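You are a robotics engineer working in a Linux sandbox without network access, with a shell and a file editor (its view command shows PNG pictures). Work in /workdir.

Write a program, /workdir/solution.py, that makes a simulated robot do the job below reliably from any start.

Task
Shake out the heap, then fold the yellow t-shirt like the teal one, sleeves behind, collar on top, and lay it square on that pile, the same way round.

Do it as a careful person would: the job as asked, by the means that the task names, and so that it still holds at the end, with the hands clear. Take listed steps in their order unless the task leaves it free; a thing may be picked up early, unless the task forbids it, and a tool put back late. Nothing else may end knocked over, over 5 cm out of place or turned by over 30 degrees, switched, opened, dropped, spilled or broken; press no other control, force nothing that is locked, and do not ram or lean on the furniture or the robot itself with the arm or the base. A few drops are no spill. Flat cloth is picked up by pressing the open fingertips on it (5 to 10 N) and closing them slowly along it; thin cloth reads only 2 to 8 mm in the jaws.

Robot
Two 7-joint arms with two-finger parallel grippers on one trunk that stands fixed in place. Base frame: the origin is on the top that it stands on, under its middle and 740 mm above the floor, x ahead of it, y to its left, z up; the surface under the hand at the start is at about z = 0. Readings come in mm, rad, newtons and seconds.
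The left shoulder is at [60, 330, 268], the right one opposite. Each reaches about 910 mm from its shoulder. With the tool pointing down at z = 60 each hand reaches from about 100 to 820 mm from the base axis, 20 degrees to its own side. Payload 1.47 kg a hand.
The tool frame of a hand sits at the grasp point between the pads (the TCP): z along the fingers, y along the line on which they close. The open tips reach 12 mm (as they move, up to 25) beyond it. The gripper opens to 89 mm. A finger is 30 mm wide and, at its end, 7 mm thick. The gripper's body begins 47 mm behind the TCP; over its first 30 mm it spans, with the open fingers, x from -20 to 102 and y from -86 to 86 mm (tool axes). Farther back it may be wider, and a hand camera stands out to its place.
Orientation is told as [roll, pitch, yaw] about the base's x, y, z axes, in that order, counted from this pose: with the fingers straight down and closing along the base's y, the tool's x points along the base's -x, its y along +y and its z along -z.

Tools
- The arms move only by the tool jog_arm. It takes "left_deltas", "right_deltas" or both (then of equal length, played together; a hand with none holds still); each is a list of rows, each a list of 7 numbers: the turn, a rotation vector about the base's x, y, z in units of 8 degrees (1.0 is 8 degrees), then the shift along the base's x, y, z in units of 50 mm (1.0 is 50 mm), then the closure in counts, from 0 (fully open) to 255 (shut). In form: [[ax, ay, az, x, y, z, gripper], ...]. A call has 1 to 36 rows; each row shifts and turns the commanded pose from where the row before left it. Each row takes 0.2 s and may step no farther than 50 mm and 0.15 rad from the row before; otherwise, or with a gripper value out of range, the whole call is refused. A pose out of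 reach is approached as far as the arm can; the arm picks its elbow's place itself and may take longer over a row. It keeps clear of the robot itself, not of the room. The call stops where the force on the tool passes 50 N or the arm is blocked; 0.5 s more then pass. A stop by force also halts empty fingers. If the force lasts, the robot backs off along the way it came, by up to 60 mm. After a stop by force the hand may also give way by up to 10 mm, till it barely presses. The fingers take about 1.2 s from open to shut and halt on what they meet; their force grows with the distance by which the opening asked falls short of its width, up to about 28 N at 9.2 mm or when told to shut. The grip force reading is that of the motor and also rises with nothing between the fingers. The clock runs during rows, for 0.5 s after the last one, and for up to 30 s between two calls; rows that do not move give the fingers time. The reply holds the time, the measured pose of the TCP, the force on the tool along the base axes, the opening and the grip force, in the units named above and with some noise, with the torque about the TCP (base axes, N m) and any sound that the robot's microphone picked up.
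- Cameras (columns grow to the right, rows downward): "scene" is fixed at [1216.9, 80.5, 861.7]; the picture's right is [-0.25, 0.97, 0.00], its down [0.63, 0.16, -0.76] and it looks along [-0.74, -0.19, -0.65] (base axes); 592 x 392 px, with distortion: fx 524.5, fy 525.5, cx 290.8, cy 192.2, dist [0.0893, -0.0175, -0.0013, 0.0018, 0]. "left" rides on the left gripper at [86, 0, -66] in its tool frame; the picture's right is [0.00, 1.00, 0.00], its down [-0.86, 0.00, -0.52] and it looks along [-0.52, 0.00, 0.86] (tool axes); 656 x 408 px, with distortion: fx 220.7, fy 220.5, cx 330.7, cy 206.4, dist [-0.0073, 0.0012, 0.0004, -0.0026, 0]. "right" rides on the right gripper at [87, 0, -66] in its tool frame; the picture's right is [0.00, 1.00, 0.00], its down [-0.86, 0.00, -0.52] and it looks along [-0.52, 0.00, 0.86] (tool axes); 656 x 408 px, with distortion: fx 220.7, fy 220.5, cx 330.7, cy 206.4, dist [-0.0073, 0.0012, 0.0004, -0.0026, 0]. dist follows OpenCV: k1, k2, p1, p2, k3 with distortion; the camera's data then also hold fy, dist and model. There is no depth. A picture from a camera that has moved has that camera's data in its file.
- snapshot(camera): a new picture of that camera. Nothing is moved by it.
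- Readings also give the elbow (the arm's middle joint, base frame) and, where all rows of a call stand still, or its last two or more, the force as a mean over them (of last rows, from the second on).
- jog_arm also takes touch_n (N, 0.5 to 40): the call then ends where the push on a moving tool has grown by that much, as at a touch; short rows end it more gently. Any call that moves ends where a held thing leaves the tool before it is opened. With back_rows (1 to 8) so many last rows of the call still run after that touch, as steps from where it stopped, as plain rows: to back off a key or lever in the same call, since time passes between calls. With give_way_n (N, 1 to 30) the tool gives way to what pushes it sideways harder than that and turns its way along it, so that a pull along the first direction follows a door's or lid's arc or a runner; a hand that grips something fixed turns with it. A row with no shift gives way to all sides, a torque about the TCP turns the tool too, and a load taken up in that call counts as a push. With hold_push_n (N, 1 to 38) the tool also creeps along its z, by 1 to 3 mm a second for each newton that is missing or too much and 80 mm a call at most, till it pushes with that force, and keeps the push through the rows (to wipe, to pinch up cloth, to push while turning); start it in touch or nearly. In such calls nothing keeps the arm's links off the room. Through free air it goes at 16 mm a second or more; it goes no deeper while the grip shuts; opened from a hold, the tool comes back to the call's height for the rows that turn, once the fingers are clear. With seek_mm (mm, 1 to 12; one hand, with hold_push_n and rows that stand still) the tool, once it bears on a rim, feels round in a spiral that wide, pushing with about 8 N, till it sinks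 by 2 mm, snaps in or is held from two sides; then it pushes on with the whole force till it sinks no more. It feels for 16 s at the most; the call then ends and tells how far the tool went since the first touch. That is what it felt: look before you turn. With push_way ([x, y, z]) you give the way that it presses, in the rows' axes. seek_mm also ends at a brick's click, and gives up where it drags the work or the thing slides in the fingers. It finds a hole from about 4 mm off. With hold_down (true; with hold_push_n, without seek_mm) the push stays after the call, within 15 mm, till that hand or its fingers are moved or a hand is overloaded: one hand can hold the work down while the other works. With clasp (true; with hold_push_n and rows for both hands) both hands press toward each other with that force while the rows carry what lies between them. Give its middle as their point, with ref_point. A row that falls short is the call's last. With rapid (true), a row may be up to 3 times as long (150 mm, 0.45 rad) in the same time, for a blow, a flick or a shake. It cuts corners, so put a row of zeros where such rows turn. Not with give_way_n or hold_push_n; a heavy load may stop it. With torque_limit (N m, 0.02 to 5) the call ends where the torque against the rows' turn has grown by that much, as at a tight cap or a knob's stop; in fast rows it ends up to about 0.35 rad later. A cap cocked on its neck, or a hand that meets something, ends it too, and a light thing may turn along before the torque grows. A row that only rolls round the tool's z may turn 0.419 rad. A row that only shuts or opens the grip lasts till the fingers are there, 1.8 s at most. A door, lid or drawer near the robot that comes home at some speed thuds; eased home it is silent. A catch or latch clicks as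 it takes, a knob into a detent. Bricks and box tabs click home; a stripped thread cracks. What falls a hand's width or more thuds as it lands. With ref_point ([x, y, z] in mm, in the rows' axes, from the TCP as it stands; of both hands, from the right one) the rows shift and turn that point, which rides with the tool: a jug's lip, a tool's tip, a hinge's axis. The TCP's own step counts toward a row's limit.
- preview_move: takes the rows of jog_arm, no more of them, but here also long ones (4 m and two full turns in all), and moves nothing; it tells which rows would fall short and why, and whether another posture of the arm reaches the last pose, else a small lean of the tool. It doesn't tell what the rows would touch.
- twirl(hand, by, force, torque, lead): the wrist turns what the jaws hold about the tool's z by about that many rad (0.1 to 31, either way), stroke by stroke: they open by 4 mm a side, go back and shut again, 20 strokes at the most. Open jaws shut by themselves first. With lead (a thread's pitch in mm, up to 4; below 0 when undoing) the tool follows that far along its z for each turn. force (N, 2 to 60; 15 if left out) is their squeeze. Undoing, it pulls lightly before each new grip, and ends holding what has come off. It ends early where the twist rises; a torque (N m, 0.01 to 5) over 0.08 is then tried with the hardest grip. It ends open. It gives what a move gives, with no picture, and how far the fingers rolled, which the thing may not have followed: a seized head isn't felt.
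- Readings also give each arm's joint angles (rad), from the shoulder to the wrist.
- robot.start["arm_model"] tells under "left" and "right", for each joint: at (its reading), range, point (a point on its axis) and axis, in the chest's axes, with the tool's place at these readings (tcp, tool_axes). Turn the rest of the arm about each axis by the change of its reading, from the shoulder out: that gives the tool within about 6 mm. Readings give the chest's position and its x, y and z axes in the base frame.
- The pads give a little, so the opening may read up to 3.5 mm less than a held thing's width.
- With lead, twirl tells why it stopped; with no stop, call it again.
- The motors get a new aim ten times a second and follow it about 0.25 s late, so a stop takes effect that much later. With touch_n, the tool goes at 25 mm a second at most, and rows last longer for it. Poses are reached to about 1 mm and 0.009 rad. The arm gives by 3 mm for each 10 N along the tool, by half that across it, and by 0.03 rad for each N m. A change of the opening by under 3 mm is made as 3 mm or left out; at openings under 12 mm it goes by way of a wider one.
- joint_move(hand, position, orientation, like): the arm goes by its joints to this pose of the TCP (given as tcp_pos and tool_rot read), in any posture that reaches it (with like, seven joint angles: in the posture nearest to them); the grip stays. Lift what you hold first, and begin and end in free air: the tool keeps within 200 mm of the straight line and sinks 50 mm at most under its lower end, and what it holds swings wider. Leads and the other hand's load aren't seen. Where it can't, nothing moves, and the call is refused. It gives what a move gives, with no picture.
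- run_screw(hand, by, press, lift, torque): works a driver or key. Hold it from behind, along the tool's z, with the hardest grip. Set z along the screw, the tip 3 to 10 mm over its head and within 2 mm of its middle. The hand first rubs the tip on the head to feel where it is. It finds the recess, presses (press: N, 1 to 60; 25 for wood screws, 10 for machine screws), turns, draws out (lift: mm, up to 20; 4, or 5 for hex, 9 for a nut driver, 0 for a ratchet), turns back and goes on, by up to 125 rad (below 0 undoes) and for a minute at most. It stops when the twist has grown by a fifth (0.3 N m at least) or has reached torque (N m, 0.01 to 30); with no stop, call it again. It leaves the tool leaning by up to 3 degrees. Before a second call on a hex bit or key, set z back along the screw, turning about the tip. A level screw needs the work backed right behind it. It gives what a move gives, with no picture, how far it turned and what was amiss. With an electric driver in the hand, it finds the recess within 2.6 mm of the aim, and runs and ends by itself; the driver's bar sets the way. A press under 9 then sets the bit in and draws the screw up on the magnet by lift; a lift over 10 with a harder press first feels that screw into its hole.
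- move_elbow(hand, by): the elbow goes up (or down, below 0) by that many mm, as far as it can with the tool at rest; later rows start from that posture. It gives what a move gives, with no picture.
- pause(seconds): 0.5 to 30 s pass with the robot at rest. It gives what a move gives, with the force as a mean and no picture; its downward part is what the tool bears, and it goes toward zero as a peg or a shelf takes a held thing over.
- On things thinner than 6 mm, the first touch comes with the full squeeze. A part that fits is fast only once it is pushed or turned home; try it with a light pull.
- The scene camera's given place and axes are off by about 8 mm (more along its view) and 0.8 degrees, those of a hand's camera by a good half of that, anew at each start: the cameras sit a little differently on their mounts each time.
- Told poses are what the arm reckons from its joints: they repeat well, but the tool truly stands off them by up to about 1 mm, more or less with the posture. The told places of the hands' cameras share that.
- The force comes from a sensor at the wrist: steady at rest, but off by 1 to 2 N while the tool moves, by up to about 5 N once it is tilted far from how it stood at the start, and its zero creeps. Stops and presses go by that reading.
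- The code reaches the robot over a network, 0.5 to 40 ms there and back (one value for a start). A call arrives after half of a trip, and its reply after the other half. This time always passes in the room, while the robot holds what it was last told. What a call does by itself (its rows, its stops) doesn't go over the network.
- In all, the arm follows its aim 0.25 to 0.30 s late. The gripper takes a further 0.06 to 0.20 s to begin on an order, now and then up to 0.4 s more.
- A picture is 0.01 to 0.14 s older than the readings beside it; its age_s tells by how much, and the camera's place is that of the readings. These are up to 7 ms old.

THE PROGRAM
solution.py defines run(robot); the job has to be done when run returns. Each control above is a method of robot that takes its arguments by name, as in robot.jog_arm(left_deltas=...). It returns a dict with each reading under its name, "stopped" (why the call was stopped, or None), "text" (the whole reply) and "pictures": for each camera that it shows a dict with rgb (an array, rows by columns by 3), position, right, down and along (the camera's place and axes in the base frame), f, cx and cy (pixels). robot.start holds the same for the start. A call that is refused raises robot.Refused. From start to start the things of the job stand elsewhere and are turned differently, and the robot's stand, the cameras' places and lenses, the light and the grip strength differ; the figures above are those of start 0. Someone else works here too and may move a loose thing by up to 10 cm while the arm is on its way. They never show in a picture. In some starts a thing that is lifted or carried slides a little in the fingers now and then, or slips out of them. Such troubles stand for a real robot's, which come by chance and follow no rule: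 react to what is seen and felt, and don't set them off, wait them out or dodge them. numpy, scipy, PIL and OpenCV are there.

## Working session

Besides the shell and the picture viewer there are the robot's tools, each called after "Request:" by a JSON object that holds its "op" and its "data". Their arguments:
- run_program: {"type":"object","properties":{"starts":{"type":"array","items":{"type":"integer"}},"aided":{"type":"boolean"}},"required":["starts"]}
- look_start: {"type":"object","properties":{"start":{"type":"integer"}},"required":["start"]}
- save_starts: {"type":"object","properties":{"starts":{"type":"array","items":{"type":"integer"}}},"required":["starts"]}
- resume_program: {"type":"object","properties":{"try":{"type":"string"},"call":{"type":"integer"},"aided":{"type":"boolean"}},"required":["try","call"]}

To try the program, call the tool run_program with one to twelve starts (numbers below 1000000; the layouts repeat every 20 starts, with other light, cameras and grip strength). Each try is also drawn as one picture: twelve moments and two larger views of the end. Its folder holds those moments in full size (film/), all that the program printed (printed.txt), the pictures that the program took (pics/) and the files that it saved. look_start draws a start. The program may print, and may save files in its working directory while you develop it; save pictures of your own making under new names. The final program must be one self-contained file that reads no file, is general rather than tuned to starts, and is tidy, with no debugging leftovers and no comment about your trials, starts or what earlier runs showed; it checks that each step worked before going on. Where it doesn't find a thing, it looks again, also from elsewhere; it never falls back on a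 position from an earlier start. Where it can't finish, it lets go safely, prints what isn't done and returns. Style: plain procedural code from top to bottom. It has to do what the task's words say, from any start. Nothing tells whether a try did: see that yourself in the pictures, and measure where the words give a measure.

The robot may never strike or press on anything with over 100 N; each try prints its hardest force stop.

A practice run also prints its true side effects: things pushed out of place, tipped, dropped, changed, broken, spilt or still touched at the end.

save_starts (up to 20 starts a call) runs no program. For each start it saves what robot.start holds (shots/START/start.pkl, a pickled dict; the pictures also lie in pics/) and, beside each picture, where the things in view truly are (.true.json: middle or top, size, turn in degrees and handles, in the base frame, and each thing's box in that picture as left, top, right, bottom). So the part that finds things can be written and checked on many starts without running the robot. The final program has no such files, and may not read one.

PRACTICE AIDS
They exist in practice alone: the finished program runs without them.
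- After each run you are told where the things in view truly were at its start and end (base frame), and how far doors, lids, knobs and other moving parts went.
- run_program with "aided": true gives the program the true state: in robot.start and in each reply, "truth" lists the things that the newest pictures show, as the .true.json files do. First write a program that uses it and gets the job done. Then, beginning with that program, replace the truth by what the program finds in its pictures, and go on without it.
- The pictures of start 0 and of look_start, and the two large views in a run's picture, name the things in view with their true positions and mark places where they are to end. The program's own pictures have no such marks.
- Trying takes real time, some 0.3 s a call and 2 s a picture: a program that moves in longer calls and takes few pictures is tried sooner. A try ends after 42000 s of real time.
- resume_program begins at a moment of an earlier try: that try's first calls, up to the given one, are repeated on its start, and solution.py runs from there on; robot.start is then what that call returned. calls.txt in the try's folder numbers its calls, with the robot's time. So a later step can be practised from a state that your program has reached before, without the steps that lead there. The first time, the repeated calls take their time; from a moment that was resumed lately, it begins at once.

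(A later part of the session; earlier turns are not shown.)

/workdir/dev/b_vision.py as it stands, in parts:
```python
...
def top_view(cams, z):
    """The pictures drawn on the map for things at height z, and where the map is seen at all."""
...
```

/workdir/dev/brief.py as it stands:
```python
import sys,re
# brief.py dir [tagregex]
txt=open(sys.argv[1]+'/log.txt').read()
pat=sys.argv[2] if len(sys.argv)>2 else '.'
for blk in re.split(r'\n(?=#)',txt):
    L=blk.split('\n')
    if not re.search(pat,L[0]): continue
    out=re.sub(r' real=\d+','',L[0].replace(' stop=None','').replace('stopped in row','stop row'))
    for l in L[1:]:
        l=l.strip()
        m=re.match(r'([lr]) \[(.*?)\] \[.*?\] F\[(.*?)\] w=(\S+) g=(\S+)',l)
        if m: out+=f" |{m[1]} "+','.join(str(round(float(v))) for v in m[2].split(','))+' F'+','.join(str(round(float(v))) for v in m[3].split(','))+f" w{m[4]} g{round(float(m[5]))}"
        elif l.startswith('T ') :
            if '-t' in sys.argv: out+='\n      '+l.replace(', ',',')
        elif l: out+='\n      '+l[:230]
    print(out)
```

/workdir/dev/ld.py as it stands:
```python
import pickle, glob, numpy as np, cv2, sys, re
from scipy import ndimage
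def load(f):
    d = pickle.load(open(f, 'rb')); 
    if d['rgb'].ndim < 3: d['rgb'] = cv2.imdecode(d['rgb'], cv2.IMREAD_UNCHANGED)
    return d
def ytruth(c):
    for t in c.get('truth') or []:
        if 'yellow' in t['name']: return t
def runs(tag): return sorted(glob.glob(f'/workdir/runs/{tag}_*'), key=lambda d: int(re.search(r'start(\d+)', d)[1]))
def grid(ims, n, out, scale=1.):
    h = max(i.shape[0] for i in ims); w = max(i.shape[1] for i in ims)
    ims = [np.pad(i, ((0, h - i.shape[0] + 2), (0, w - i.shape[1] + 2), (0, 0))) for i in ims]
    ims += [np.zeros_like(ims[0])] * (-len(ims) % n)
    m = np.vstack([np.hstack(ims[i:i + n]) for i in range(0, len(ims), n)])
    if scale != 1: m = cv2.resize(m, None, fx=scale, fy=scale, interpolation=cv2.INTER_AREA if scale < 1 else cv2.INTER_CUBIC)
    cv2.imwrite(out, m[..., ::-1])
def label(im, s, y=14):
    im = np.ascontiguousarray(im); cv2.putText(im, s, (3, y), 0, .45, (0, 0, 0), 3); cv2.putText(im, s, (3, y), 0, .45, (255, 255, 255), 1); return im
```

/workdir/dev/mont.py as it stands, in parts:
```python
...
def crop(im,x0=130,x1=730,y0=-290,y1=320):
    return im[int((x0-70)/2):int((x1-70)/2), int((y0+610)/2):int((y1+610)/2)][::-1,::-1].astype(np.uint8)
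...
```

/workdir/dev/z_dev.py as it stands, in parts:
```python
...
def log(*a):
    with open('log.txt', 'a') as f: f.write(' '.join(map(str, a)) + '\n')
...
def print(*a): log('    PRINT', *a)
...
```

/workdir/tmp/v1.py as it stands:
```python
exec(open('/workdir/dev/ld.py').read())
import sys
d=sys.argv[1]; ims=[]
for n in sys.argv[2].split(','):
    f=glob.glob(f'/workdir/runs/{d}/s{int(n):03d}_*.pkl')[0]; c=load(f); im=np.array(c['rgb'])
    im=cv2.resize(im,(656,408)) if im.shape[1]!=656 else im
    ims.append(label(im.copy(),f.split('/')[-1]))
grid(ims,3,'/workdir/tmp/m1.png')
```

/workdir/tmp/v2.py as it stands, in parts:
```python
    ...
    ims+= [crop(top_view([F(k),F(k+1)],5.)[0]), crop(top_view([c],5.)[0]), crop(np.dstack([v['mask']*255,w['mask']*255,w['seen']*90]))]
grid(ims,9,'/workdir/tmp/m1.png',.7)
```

View /workdir/tmp/m0.png

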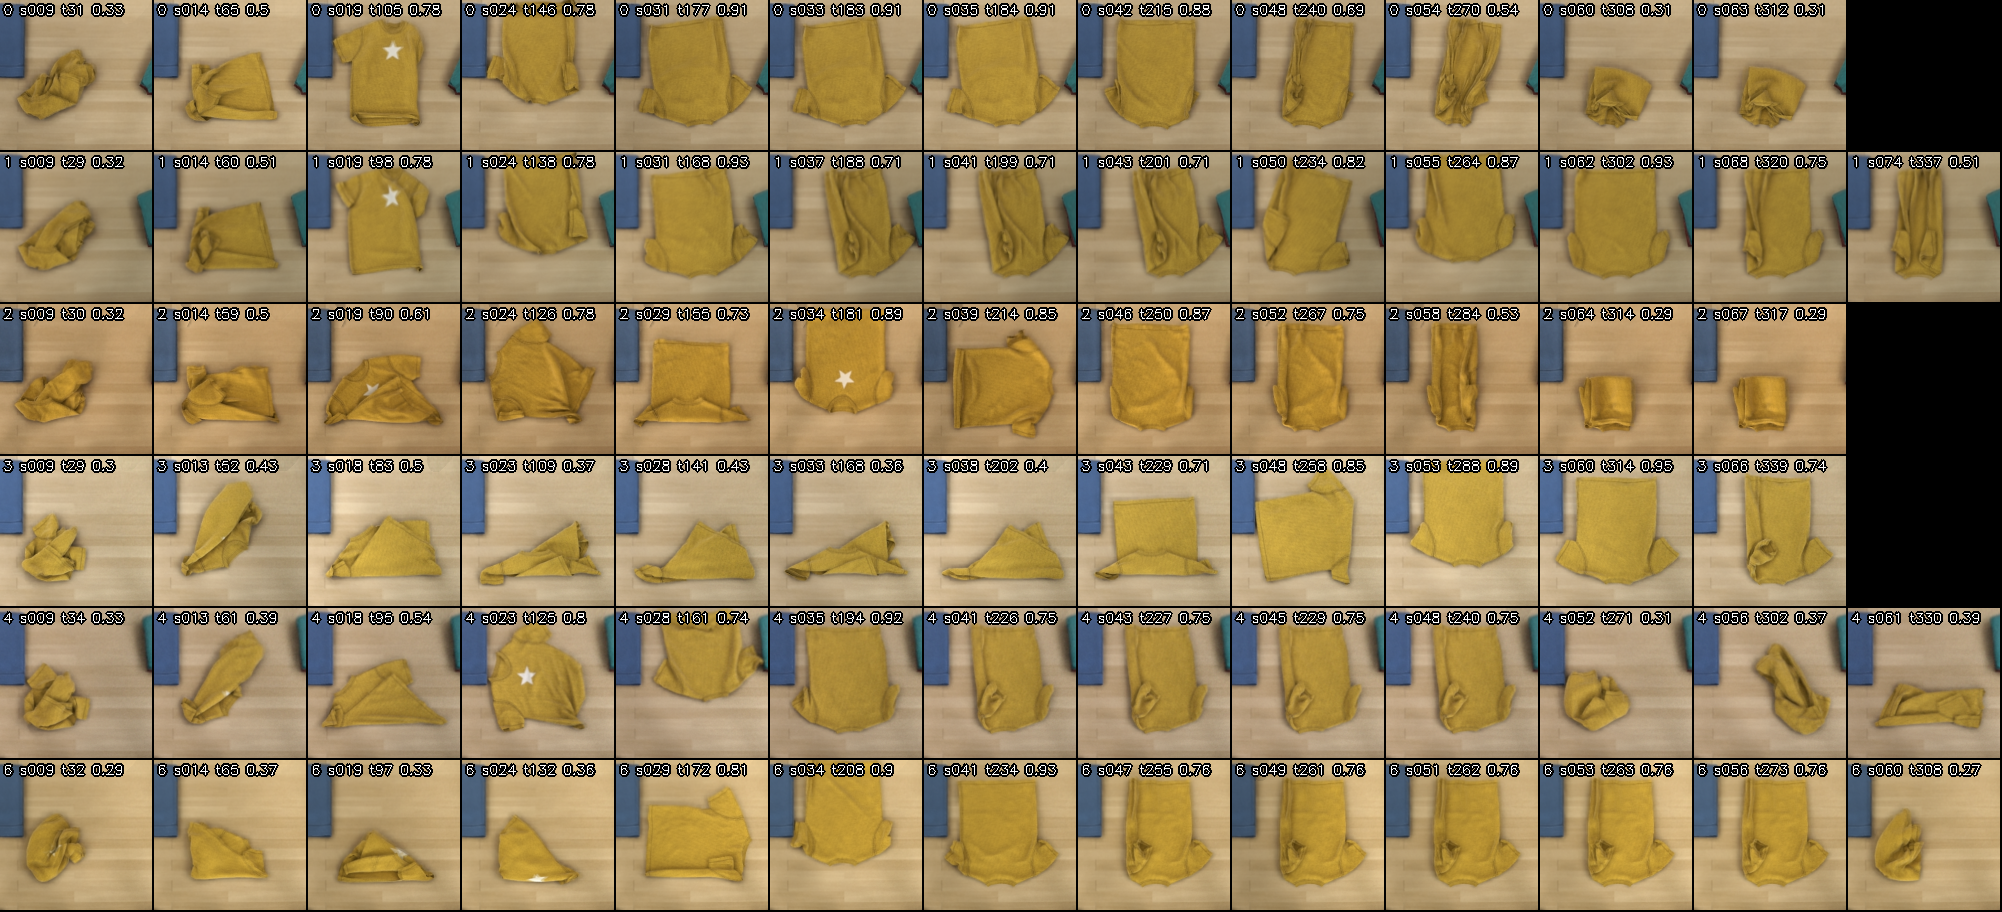

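```bash
cd /workdir; cat > dev/folds.py <<'E'
# folds.py TAG scale: the survey before each fold and after the last
exec(open('/workdir/dev/mont.py').read().split("if __name__")[0])
tag=sys.argv[1]; sc=float(sys.argv[2]); sel=sys.argv[3].split(',') if len(sys.argv)>3 and sys.argv[3]!='all' else None; ims=[]
for d in runs(tag):
    n=d.split('start')[-1]
    if sel and n not in sel: continue
    L=open(d+'/log.txt').read().split('\n'); last=None; want=[]; pend=False
    for l in L:
        m=re.search(r'look.survey\] PIC s(\d+) left',l)
        if m:
            last=int(m[1])
            if pend: want.append(last); pend=False
        if 'CALL fold_over' in l:
            if last not in want: want.append(last)
            pend=True
    for k in want:
        cams=[load(glob.glob(f'{d}/s{i:03d}_*.pkl')[0]) for i in (k,k+1)]
        im=crop(top_view(cams,6.)[0],190,730,-260,280); im=cv2.resize(im,None,fx=sc,fy=sc,interpolation=cv2.INTER_CUBIC)
        ims.append(label(im,f"{n} s{k} t{cams[0]['t']:.0f}"))
grid(ims,int(1950//(ims[0].shape[1]+2)),'/workdir/tmp/m0.png')
E
python3 dev/folds.py 009 1.0
```

```text
(no output)
```

View /workdir/tmp/m0.png

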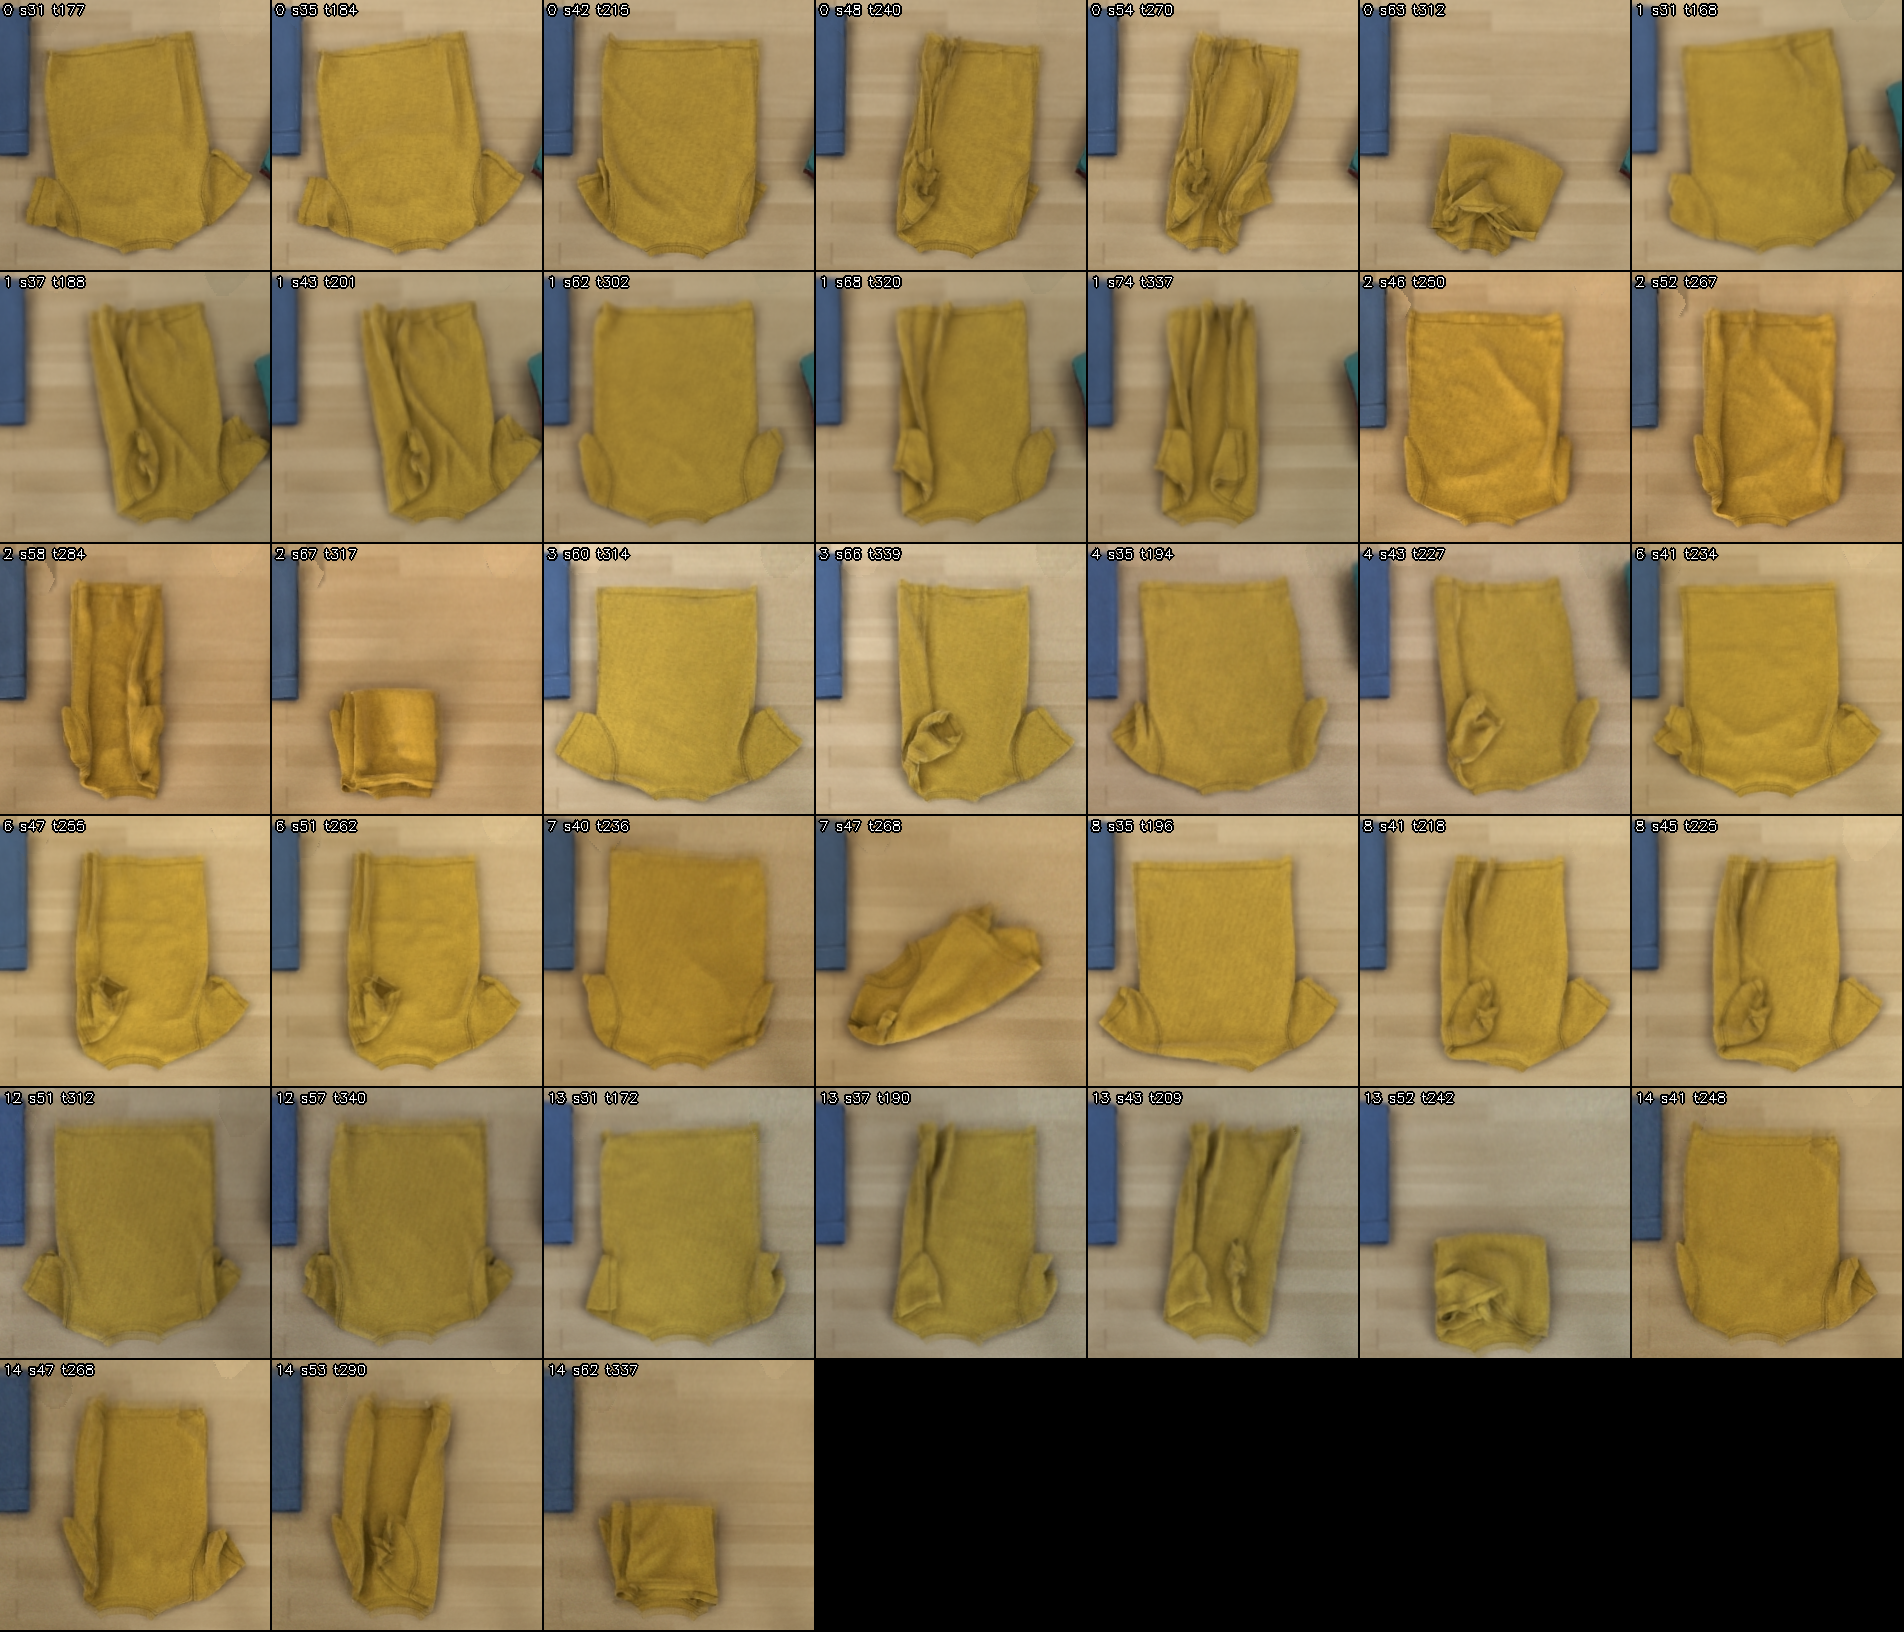

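```bash
cd /workdir; ls runs/009_start8 | grep -E "s0(3[5-9]|4[0-2])"; ls runs/009_start13 | grep -E "s0(4[3-9]|5|6)" | tr '\n' ' '; python3 tmp/v1.py 009_start8 37,38,39,40,41,42; cp tmp/m1.png tmp/m2.png; python3 dev/brief.py runs/009_start8 fold | cut -c1-200 | head -20
```

```text
s035_survey_left.pkl
s036_survey_right.pkl
s037_pinch_right.pkl
s038_pinch_left.pkl
s039_release_right.pkl
s040_release_left.pkl
s041_survey_left.pkl
s042_survey_right.pkl
s043_survey_left.pkl s044_survey_right.pkl s045_pinch_left.pkl s046_pinch_right.pkl s047_release_left.pkl s048_release_right.pkl s049_survey_left.pkl s050_survey_right.pkl s051_find_pile_right.pkl s052_survey_left.pkl s053_survey_right.pkl s054_pinch_right.pkl s055_stack_scene.pkl s056_stack_left.pkl s057_stack_right.pkl s058_release_right.pkl s059_release_scene.pkl s060_find_pile_done_right.pkl s061_survey_left.pkl s062_survey_right.pkl #111 [fold_over.pinch.travel] t=200.2 |l 317,223,87 F0,0,0 w32.4 g0 |r 608,162,88 F-1,0,0 w32.0 g0
#112 [fold_side.fold_over.pinch] PIC s037 right
      RET drift [0.0, 0.0]
#113 [fold_side.fold_over.pinch] PIC s038 left
      RET drift [-2.0, 0.0]
#114 [fold_side.fold_over.pinch] t=201.8 |l 317,223,32 F0,0,0 w32.4 g0 |r 608,163,33 F0,0,1 w32.0 g0
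#115 [fold_side.fold_over.pinch] t=204.2 |l 320,207,27 F0,2,6 w2.9 g24 |r 610,149,28 F-2,0,6 w3.6 g25
#116 [fold.fold_side.fold_over] t=207.1 |l 325,13,37 F0,0,0 w2.9 g25 |r 612,90,35 F-1,1,-1 w3.6 g25
#117 [fold_side.fold_over.release] PIC s039 right
#118 [fold_side.fold_over.release] PIC s040 left
#119 [fold_over.release.release] t=208.4 |l 325,-2,38 F0,0,0 w29.6 g0 |r 612,75,35 F-1,1,-1 w30.4 g0
#120 [fold_over.release.release] t=210.1 |l 326,-27,113 F0,0,0 w29.6 g0 |r 612,50,110 F0,0,1 w30.4 g0
#123 [fold.look.survey] PIC s041 left
#124 [fold.look.survey] PIC s042 right
      RET along_edge [642.2, 12.5, 178.6]
      CALL fold_over [{'left': [622.6, -86.5], 'right': [347.7, -170.1]}, [640.0, -82.8], [0.0, 1.0], 32, 25]
      TROUBLE in fold_over the hands have no room there
      PRINT Starting over: the hands have no room there
      CALL let_go []
```

View /workdir/tmp/m2.png

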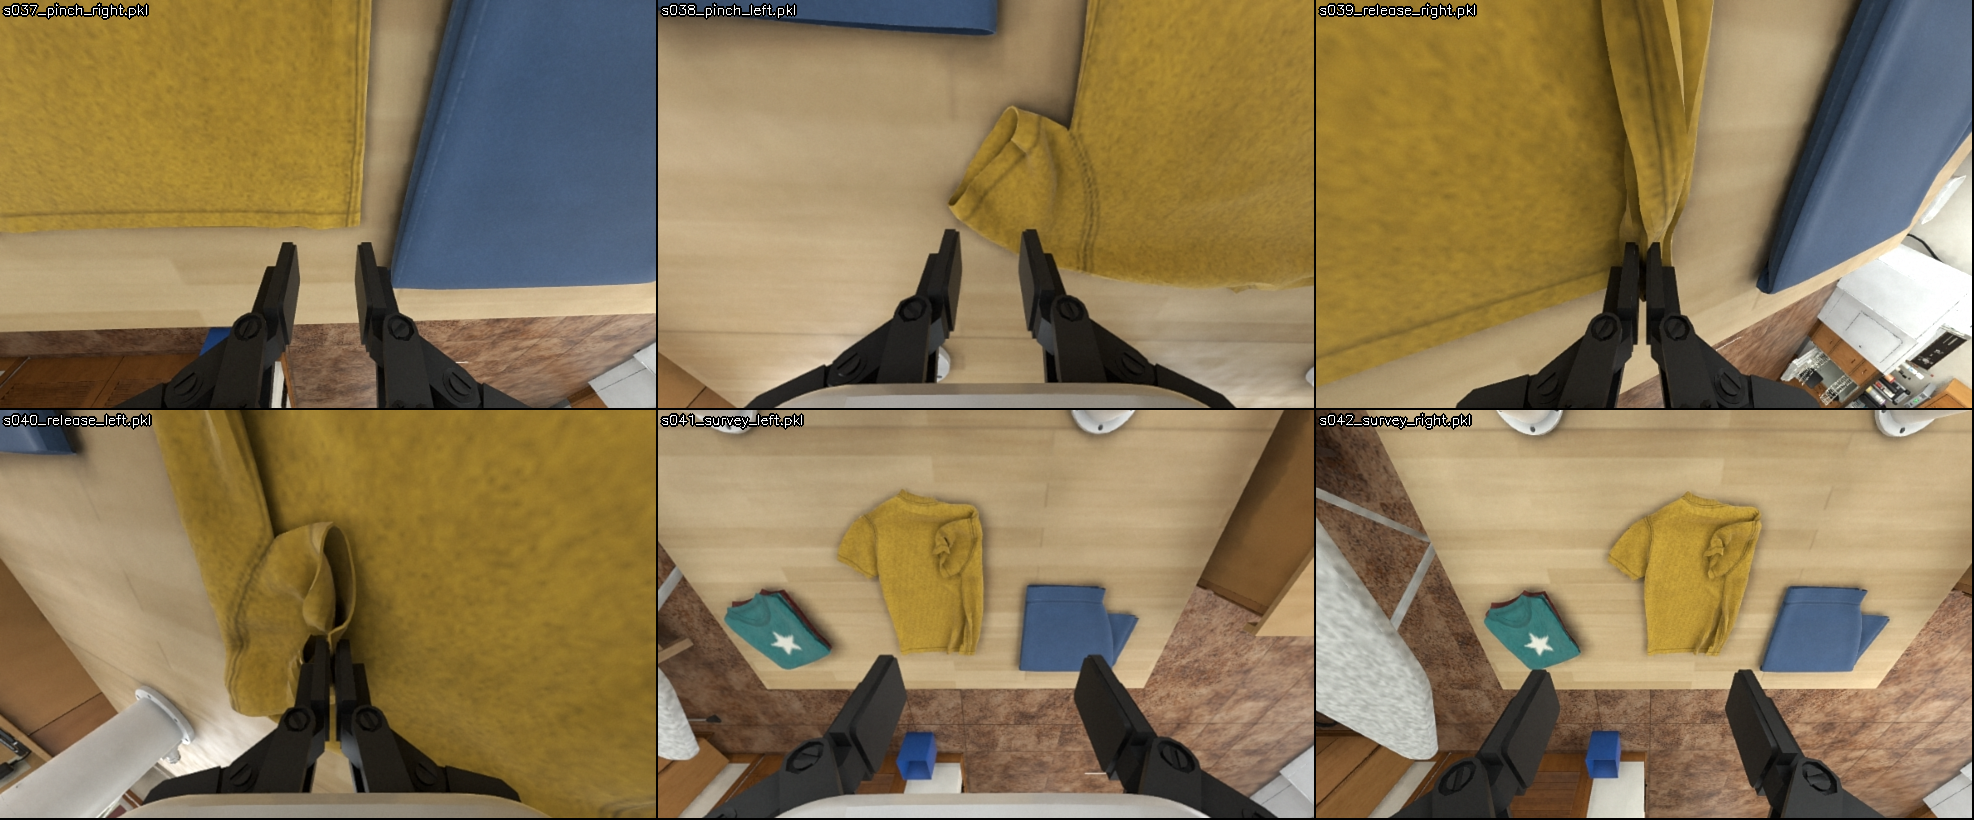

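```bash
cd /workdir; cat > dev/pics.py <<'E'
# pics.py ncols scale run:regex_or_numbers ...
exec(open('/workdir/dev/ld.py').read())
ims=[]
for a in sys.argv[3:]:
    d,k=a.split(':'); d=glob.glob(f"/workdir/runs/{d.replace('_','_start')}")[0]
    fs=[glob.glob(f'{d}/s{int(n):03d}_*.pkl')[0] for n in k.split(',')] if k[0].isdigit() else [f for f in sorted(glob.glob(d+'/s*.pkl')) if re.search(k,load(f)['tag']+'_'+f.split('_')[-1][:-4])]
    for f in fs:
        im=np.array(load(f)['rgb']); s=float(sys.argv[2]); im=cv2.resize(im,(int(656*s),int(408*s)),interpolation=cv2.INTER_AREA)
        ims.append(label(im,d.split('start')[-1]+' '+f.split('/')[-1][:-4]))
grid(ims,int(sys.argv[1]),'/workdir/tmp/m1.png')
E
python3 dev/pics.py 4 .74 009_13:47,54,55,56,57,58,59,60 '009_2:hem.fold_over.release_left|^stack.pinch|^stack_|stack.release|done'
```

```text
(no output)
```

View /workdir/tmp/m1.png

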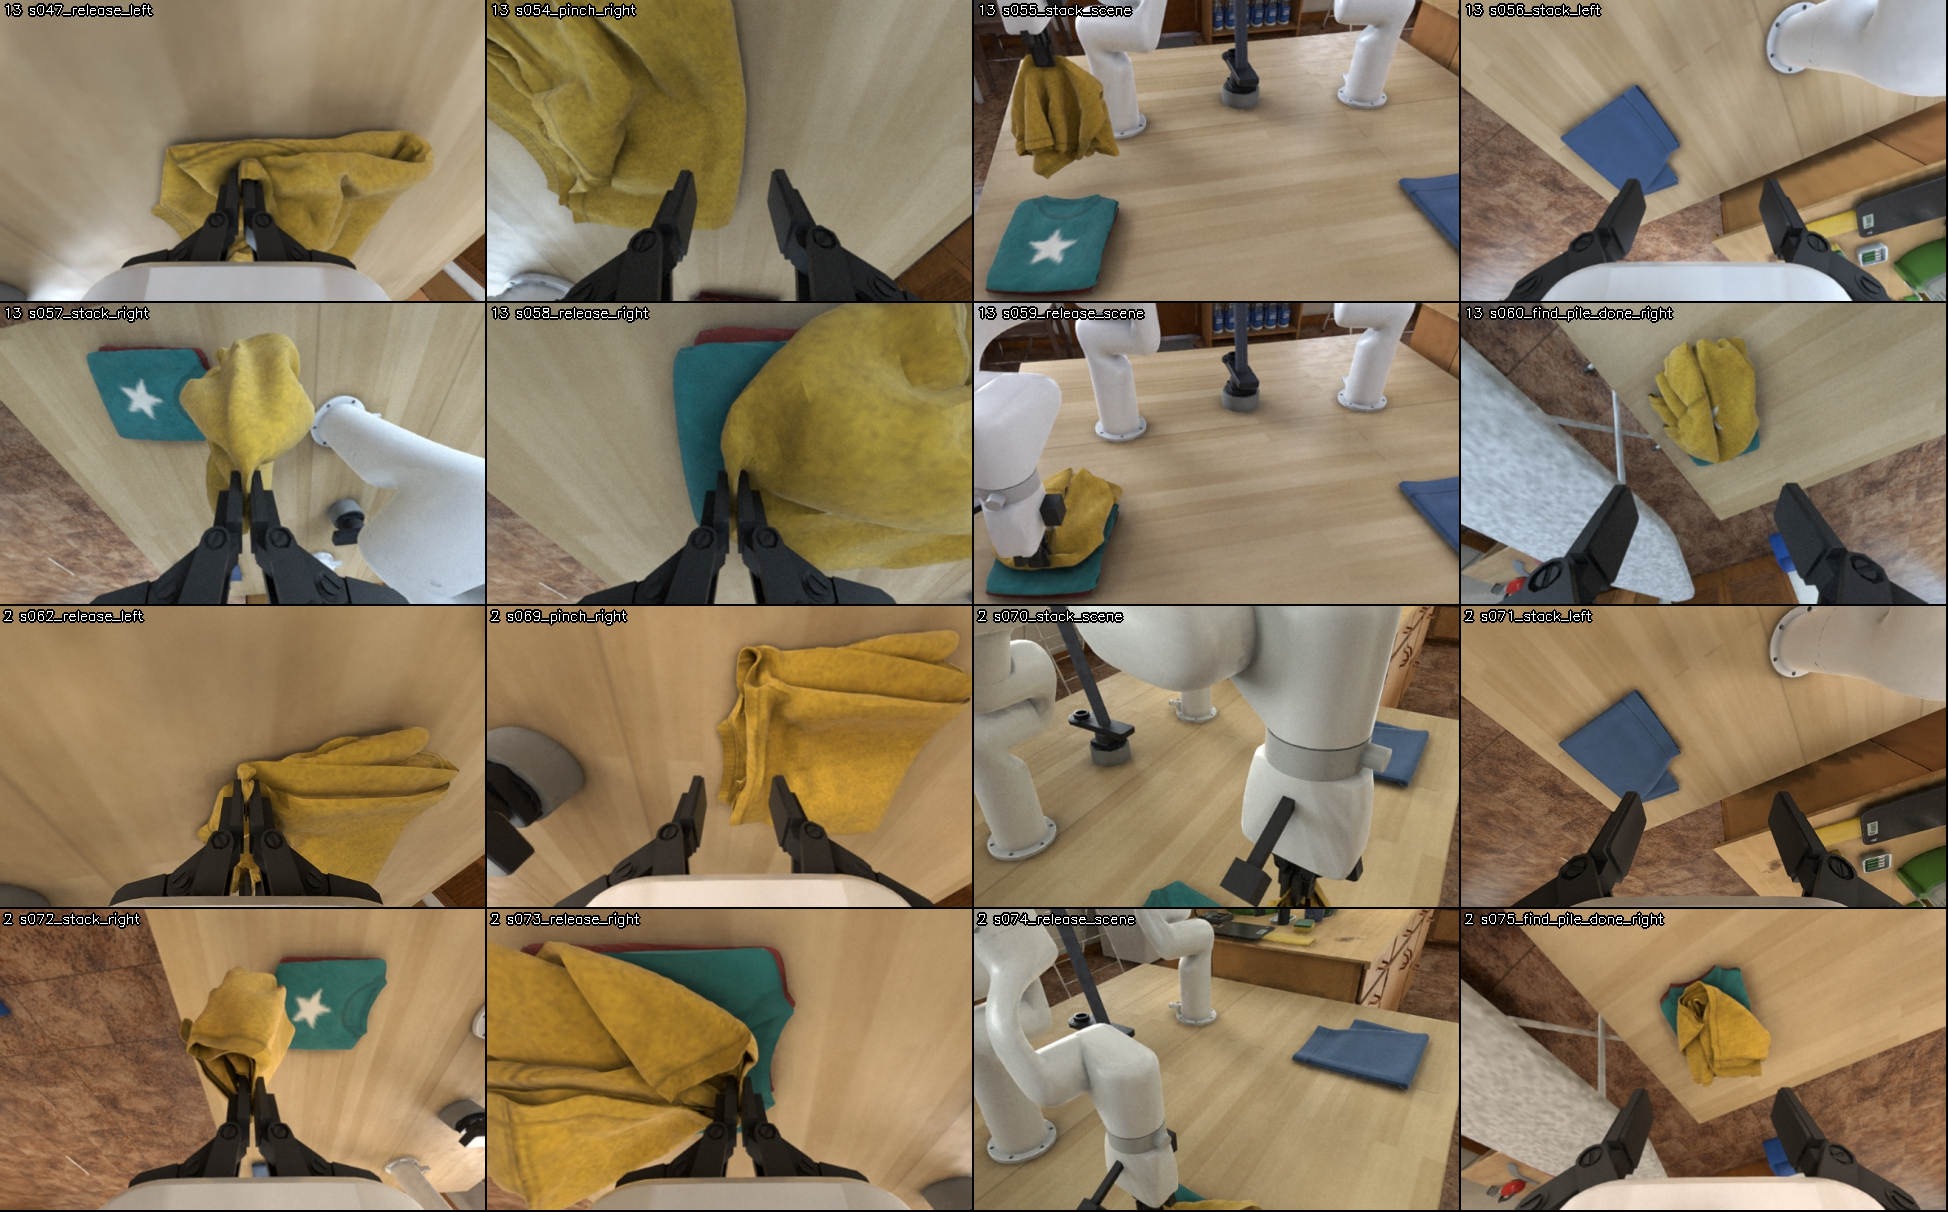

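```bash
cd /workdir; python3 dev/mont.py 009 7,8,12,13,14,16 0.5 3:15; for n in 1 3 4 7 12 14; do echo "== $n"; grep -B7 -m2 -E "PRINT" runs/009_start$n/log.txt | grep -E "^#|^    [lr] |TEXT|PRINT" | sed -E 's/ q=.*//' | cut -c1-230 | tail -6; done; echo; python3 - <<'E'
import re,glob,collections
W=collections.defaultdict(list)
for f in glob.glob('/workdir/runs/009_*/log.txt'):
    L=open(f).read().split('\n')
    for i,l in enumerate(L):
        m=re.match(r'#\d+ \[(\w+\.\w+)\.pinch\] t=',l)
        if m:
            for k in (1,2):
                w=re.search(r'w=([\d.]+) g=([\d.]+)',L[i+k])
                if float(w[1])<15: W[m[1]].append(float(w[1]))
for k,v in W.items(): print(k,sorted(v))
E
```

```text
== 1
#114 [fold_side.fold_over.pinch] t=192.2 real=3978 stop=stopped in row 2 (right hand): the force on the tool passed 
    l [637.5, -105.7, 52.8] [-1. -1.  9.] F[0.2, 0.2, -2.4] w=22.7 g=0.0
    r [375.3, -234.3, 57.7] [   0.    0. -171.] F[0.1, -0.3, -0.2] w=22.7 g=0.1
    TEXT stops so far: 1, the hardest at 82 N
    TEXT stopped in row 2 (right hand): the force on the tool passed its limit at 82 N (the readings are from after the stop); the commanded pose is now the measured one
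    PRINT Starting over: stopped in row 2 (right hand): the force on the tool passed its limit at 82 N (the readings are from after the stop); the commanded pose is now the measured one
== 3
    l [618.8, -123.8, 32.7] [-1. -1.  2.] F[0.4, 0.1, -0.4] w=22.7 g=0.2
    r [334.9, -204.2, 32.0] [   0.   -0. -178.] F[-0.4, 0.4, 0.0] w=22.7 g=0.0
#209 [fold_side.fold_over.pinch] t=347.2 real=7632 stop=None
    l [619.8, -114.7, 27.3] [-1. -1.  2.] F[0.5, -1.2, 4.6] w=2.9 g=7.2
    r [335.3, -193.7, 27.0] [   0.    0. -178.] F[-1.0, -1.4, 5.9] w=0.0 g=0.9
    PRINT Starting over: the fingers closed on nothing
== 4
    r [631.1, 58.6, 34.6] [ -25.   -0. -177.] F[1.1, 0.3, 0.8] w=29.6 g=0.1
#119 [fold_over.release.release] t=213.2 real=4208 stop=None
    l [354.3, -19.2, 84.9] [ -10.    0. -177.] F[0.3, -0.2, 0.4] w=29.6 g=0.0
    r [630.8, 60.7, 92.0] [  -6.    0. -177.] F[0.5, 0.1, 0.3] w=29.6 g=0.0
    TEXT left hand out of reach, approached as far as the arm can: row 4 (row 4: the arm would meet the other arm; short by 10.0 mm and 0.07 rad)
    PRINT Starting over: a hand fell short of its aim
== 7
    l [330.9, 169.3, 32.1] [ -0.  -0. 176.] F[-0.1, 0.6, 0.6] w=22.9 g=0.0
    r [637.4, 127.7, 31.6] [ 3. -3. -4.] F[-0.5, -0.8, 0.2] w=22.9 g=0.1
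#135 [fold_side.fold_over.pinch] t=245.3 real=5059 stop=None
    l [331.0, 158.7, 28.8] [ -0.   0. 177.] F[0.1, 2.7, 6.4] w=5.2 g=3.7
    r [638.0, 118.3, 27.4] [ 3. -3. -4.] F[0.3, -0.2, 4.2] w=0.0 g=17.9
    PRINT Starting over: the fingers closed on nothing
== 12
    r [629.6, 124.7, 28.0] [ 2. -3.  1.] F[0.2, 0.8, 5.3] w=3.9 g=23.6
#172 [fold.fold_side.fold_over] t=324.2 real=6497 stop=None
    l [335.7, 175.5, 41.7] [  -7.    0. -180.] F[0.4, -0.3, 0.6] w=2.7 g=25.3
    r [628.8, 123.1, 28.4] [ 6. -1.  1.] F[-0.4, -0.2, 1.8] w=3.9 g=23.9
    TEXT right hand out of reach, approached as far as the arm can: row 1 (row 1: joint 4 at its end (1 is at the shoulder); short by 4.0 mm and 0.035 rad)
    PRINT Starting over: a hand fell short of its aim
== 14
    l [289.1, 330.2, 353.6] [ 0.  0. 60.] F[-0.1, 0.5, 0.3] w=88.3 g=0.1
    r [335.2, 170.8, 38.3] [ 0.  0. -3.] F[0.1, -0.1, 0.0] w=50.0 g=0.0
#186 [stack.pinch] t=344.7 real=6471 stop=None
    l [289.1, 330.2, 353.6] [ 0.  0. 60.] F[0.1, 0.4, 0.2] w=88.3 g=0.0
    r [334.0, 147.5, 30.2] [ 0. -0. -3.] F[-0.3, 1.2, 4.4] w=0.0 g=6.6
    PRINT Starting over: the fingers closed on nothing

spread_by_next_tip.spread [2.3, 2.9, 2.9, 3.1, 3.1, 3.2, 3.2, 3.2, 3.2, 3.2, 3.2, 3.2, 3.2, 3.2, 3.5, 3.5, 3.5, 3.5, 3.5, 3.5, 3.6, 3.6, 3.6, 3.6, 3.6, 3.6, 3.6, 3.6, 3.6, 3.6, 3.7, 3.7, 3.8, 3.8, 3.9, 3.9, 3.9, 3.9, 4.0, 4.0, 4.0, 4.0, 4.0, 4.0, 4.0, 4.0, 4.0, 4.0, 4.0, 4.1, 4.3, 4.3, 4.4, 4.4, 4.4, 4.4, 4.4, 4.4, 4.4, 4.4, 4.5, 4.5, 4.5, 4.5, 4.5, 4.5, 4.5, 4.5, 4.5, 4.7, 4.7, 4.8, 4.8, 4.8, 4.8, 4.8, 4.8, 4.8, 4.8, 4.8, 4.8, 4.8, 4.8, 4.9, 5.0, 5.1, 5.1, 5.1, 5.1, 5.1, 5.2, 5.2, 5.2, 5.2, 5.2, 5.2, 5.2, 5.2, 5.3, 5.7, 5.7, 5.8, 5.8, 5.8, 6.0, 6.1, 6.1, 6.1, 6.1, 6.1, 6.1, 6.3, 6.3, 6.3, 6.4, 6.4, 6.4, 6.4, 6.4, 6.4, 6.5, 6.5, 6.5, 6.5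, 6.5, 6.5, 6.5, 6.6, 6.7, 6.7, 6.7, 6.7, 6.7, 6.8, 6.8, 6.8, 7.0, 7.2, 7.2, 7.2, 7.2, 7.6, 7.6, 7.6, 7.6, 7.7, 7.7, 7.7, 7.7, 8.0, 8.1, 8.1, 8.4, 8.6, 8.6, 8.7, 8.7, 8.8, 9.2, 9.2]
spread_by_hem.spread [3.3, 3.5, 3.5, 3.6, 3.6, 3.6, 3.6, 3.8, 3.8, 4.0, 4.0, 4.0, 4.0, 4.1, 4.1, 4.1, 4.4, 4.4, 4.4, 4.5, 4.7, 4.7, 4.7, 4.8, 5.1, 5.1, 5.1, 5.1, 5.2, 5.2, 5.2, 5.7, 6.0, 6.1, 6.1, 6.1, 6.1, 6.1, 6.3, 6.3, 6.3, 6.3, 6.4, 6.5, 6.5, 6.5, 6.6, 6.7, 6.8, 7.1, 7.2, 7.2, 7.2, 7.2, 7.7, 8.0, 8.0, 8.9]
shake_out.spread_by_shoulders [1.9, 1.9, 2.1, 2.2, 2.2, 2.3, 2.4, 2.4, 2.4, 2.4, 2.4, 2.4, 2.5, 2.5, 2.7, 2.7, 2.7, 2.7, 2.8, 2.9, 2.9, 2.9, 2.9, 3.1, 3.1, 3.1, 3.2, 3.2, 3.2, 3.2, 3.2, 3.2, 3.2, 3.2, 3.2, 3.3, 3.3, 3.5, 3.5, 3.5, 3.5, 3.5, 3.5, 3.6, 3.6, 3.6, 3.6, 3.6, 3.8, 3.8, 4.0, 4.0, 4.0, 4.0, 4.0, 4.0]
fold_side.fold_over [0.0, 0.0, 1.6, 1.6, 1.6, 1.9, 1.9, 1.9, 1.9, 1.9, 1.9, 2.2, 2.2, 2.2, 2.3, 2.3, 2.3, 2.3, 2.3, 2.4, 2.4, 2.4, 2.7, 2.7, 2.7, 2.8, 2.9, 2.9, 2.9, 2.9, 3.1, 3.1, 3.1, 3.1, 3.2, 3.2, 3.2, 3.2, 3.5, 3.5, 3.6, 3.6, 3.6, 3.6, 3.6, 3.6, 3.6, 3.9, 3.9, 4.1, 4.3, 4.8, 4.8, 5.2, 5.6, 5.6, 5.6, 5.6, 5.9, 6.3, 6.3, 6.8]
fold_hem.fold_over [3.1, 3.5, 3.6, 4.4, 4.5, 4.8, 4.8, 4.9, 4.9, 4.9, 4.9, 6.0, 6.1, 6.5, 6.5, 7.6, 7.6, 8.0]
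shake_out.spread_by_next_tip [4.0, 4.0, 4.1, 4.4, 7.0]
shake_out.lift_heap [4.1, 5.2, 6.0, 6.0, 6.1, 6.1]
```

View /workdir/tmp/m0.png

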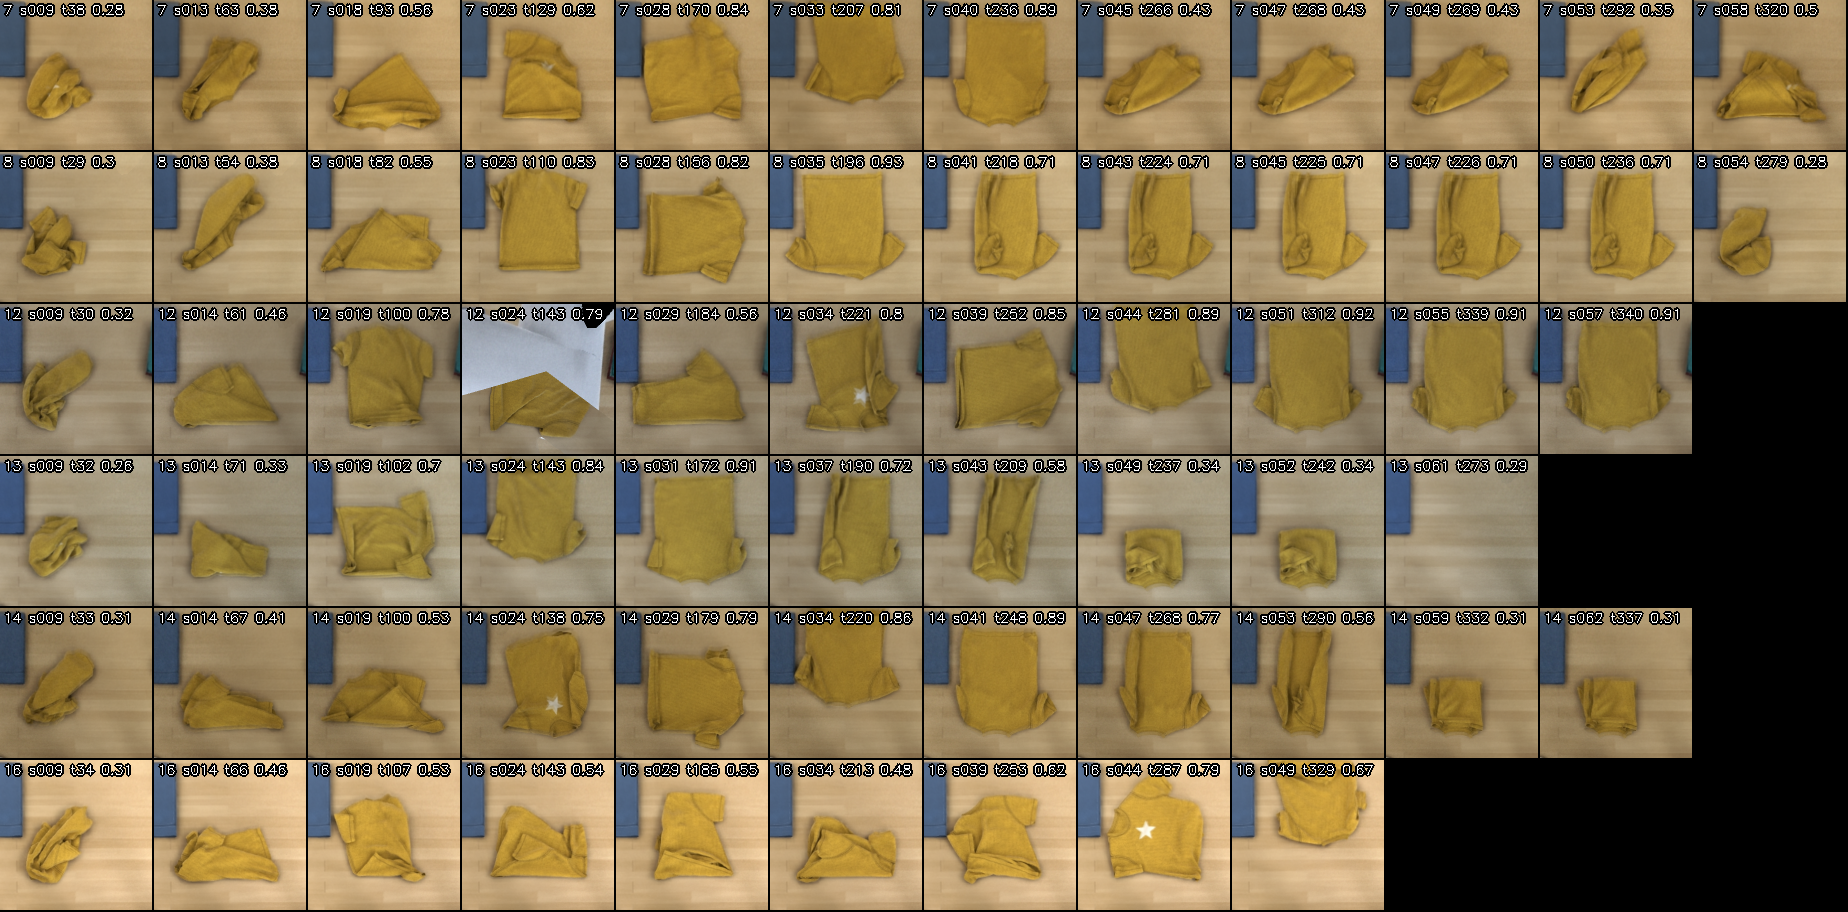

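```bash
cd /workdir; for d in 002_start0 003_start1 004_start1 006_start1 007_start8 009_start8 009_start13; do echo $d $(grep -oE "t=[0-9.]+ real=[0-9]+" runs/$d/log.txt | tail -1); done; python3 dev/brief.py runs/009_start12 | sed -n '/#5[5-9] /,/#72 /p' | cut -c1-250 | head -32; head -5 runs/009_start8/calls.txt; grep -n -m3 -E "^ *(109|110|111) " runs/009_start8/calls.txt | cut -c1-200; grep -E "PIC s0(24|25|26|28|29)" runs/007_start8/log.txt
```

```text
002_start0
003_start1
004_start1 t=87.4 real=2131
006_start1 t=14.2 real=25
007_start8 t=204.9 real=4465
009_start8 t=346.5 real=6381
009_start13 t=272.9 real=5808
#55 [spread.release.release] t=94.5 |l 249,136,111 F0,0,0 w40.5 g0 |r 250,-114,111 F0,0,0 w39.9 g0
#56 [look.survey.travel] t=98.1 |l 291,130,450 F0,0,0 w88.8 g0 |r 291,-130,450 F0,0,0 w88.8 g0
#57 [look.survey.straighten_arms] t=100.3 |l 290,130,450 F0,0,0 w88.8 g0 |r 291,-130,450 F0,0,0 w88.8 g0
#58 [shake_out.look.survey] PIC s019 left
#59 [shake_out.look.survey] PIC s020 right
      RET fit_outline [[215.8, 30.8, -6.6], 0.82]
      RET fit_shoulders [[213.6, 44.7, -7.7], 2.375]
      RET face_up False
      RET face_up False
      CALL spread_by_shoulders [[213.6, 44.7, -7.7]]
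      RET free_lane 10
      CALL spread_by_hem [[215.8, 30.8, -6.6]]
      RET free_lane 10
      RET face_up False
#60 [spread.pinch.travel] t=104.4 |l 275,125,88 F0,0,0 w45.3 g0 |r 278,-107,87 F0,-1,0 w45.3 g0
#61 [spread_by_hem.spread.pinch] PIC s021 left
      RET drift [6.0, 2.0]
#62 [spread_by_hem.spread.pinch] PIC s022 right
      RET drift [-8.0, -6.0]
#63 [spread_by_hem.spread.pinch] t=106.1 |l 276,125,32 F0,0,0 w45.3 g0 |r 274,-109,32 F0,0,0 w45.3 g0
#64 [spread_by_hem.spread.pinch] t=115.3 |l 277,124,29 F0,1,6 w7.2 g12 |r 275,-108,29 F1,-1,6 w6.3 g10
#65 [spread_by_hem.spread.pinch] t=117.8 |l 278,123,30 F0,0,3 w6.3 g18 |r 275,-108,29 F1,-1,6 w6.3 g9
#66 [spread_by_hem.spread.pinch] t=120.2 |l 278,123,30 F0,0,3 w6.3 g18 |r 275,-107,31 F0,0,1 w5.1 g25
#67 [spread_by_hem.spread.hang_up] t=125.2 |l 507,-267,451 F-1,1,-1 w6.0 g17 |r 271,-282,454 F0,0,0 w4.8 g25
#68 [spread_by_hem.spread.hang_up] t=126.4 stop=stop row 4 (right hand): the force on the tool changed |l 512,-267,452 F-2,1,-1 w6.0 g17 |r 265,-282,455 F2,0,0 w4.8 g25
#69 [spread_by_hem.spread.hang_up] t=127.2 |l 509,-268,453 F-1,1,0 w6.0 g18 |r 270,-280,459 F0,-1,0 w4.8 g25
#70 [hang_up.shake.shake] t=130.4 |l 509,-268,452 F-1,1,-1 w6.0 g17 |r 270,-280,459 F0,0,0 w4.8 g25
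#71 [spread.hang_up.shake] PIC s023 scene
#72 [shake_out.spread_by_hem.spread] t=135.0 |l 516,160,40 F0,0,0 w6.0 g17 |r 269,159,38 F0,0,0 w4.8 g25
1 1.6 s joint_move
2 3.4 s jog_arm
3 3.4 s snapshot
4 3.4 s snapshot
5 5.2 s jog_arm
109:109 195.5 s snapshot
110:110 195.5 s snapshot
111:111 200.2 s jog_arm
#68 [shake_out.look.survey] PIC s024 left
#69 [shake_out.look.survey] PIC s025 right
#73 [survey] PIC s026 left
#76 [shake_out.look.survey] PIC s028 left
#77 [shake_out.look.survey] PIC s029 rightgrep: runs/002_start0/log.txt: No such file or directory
grep: runs/003_start1/log.txt: No such file or directory
```

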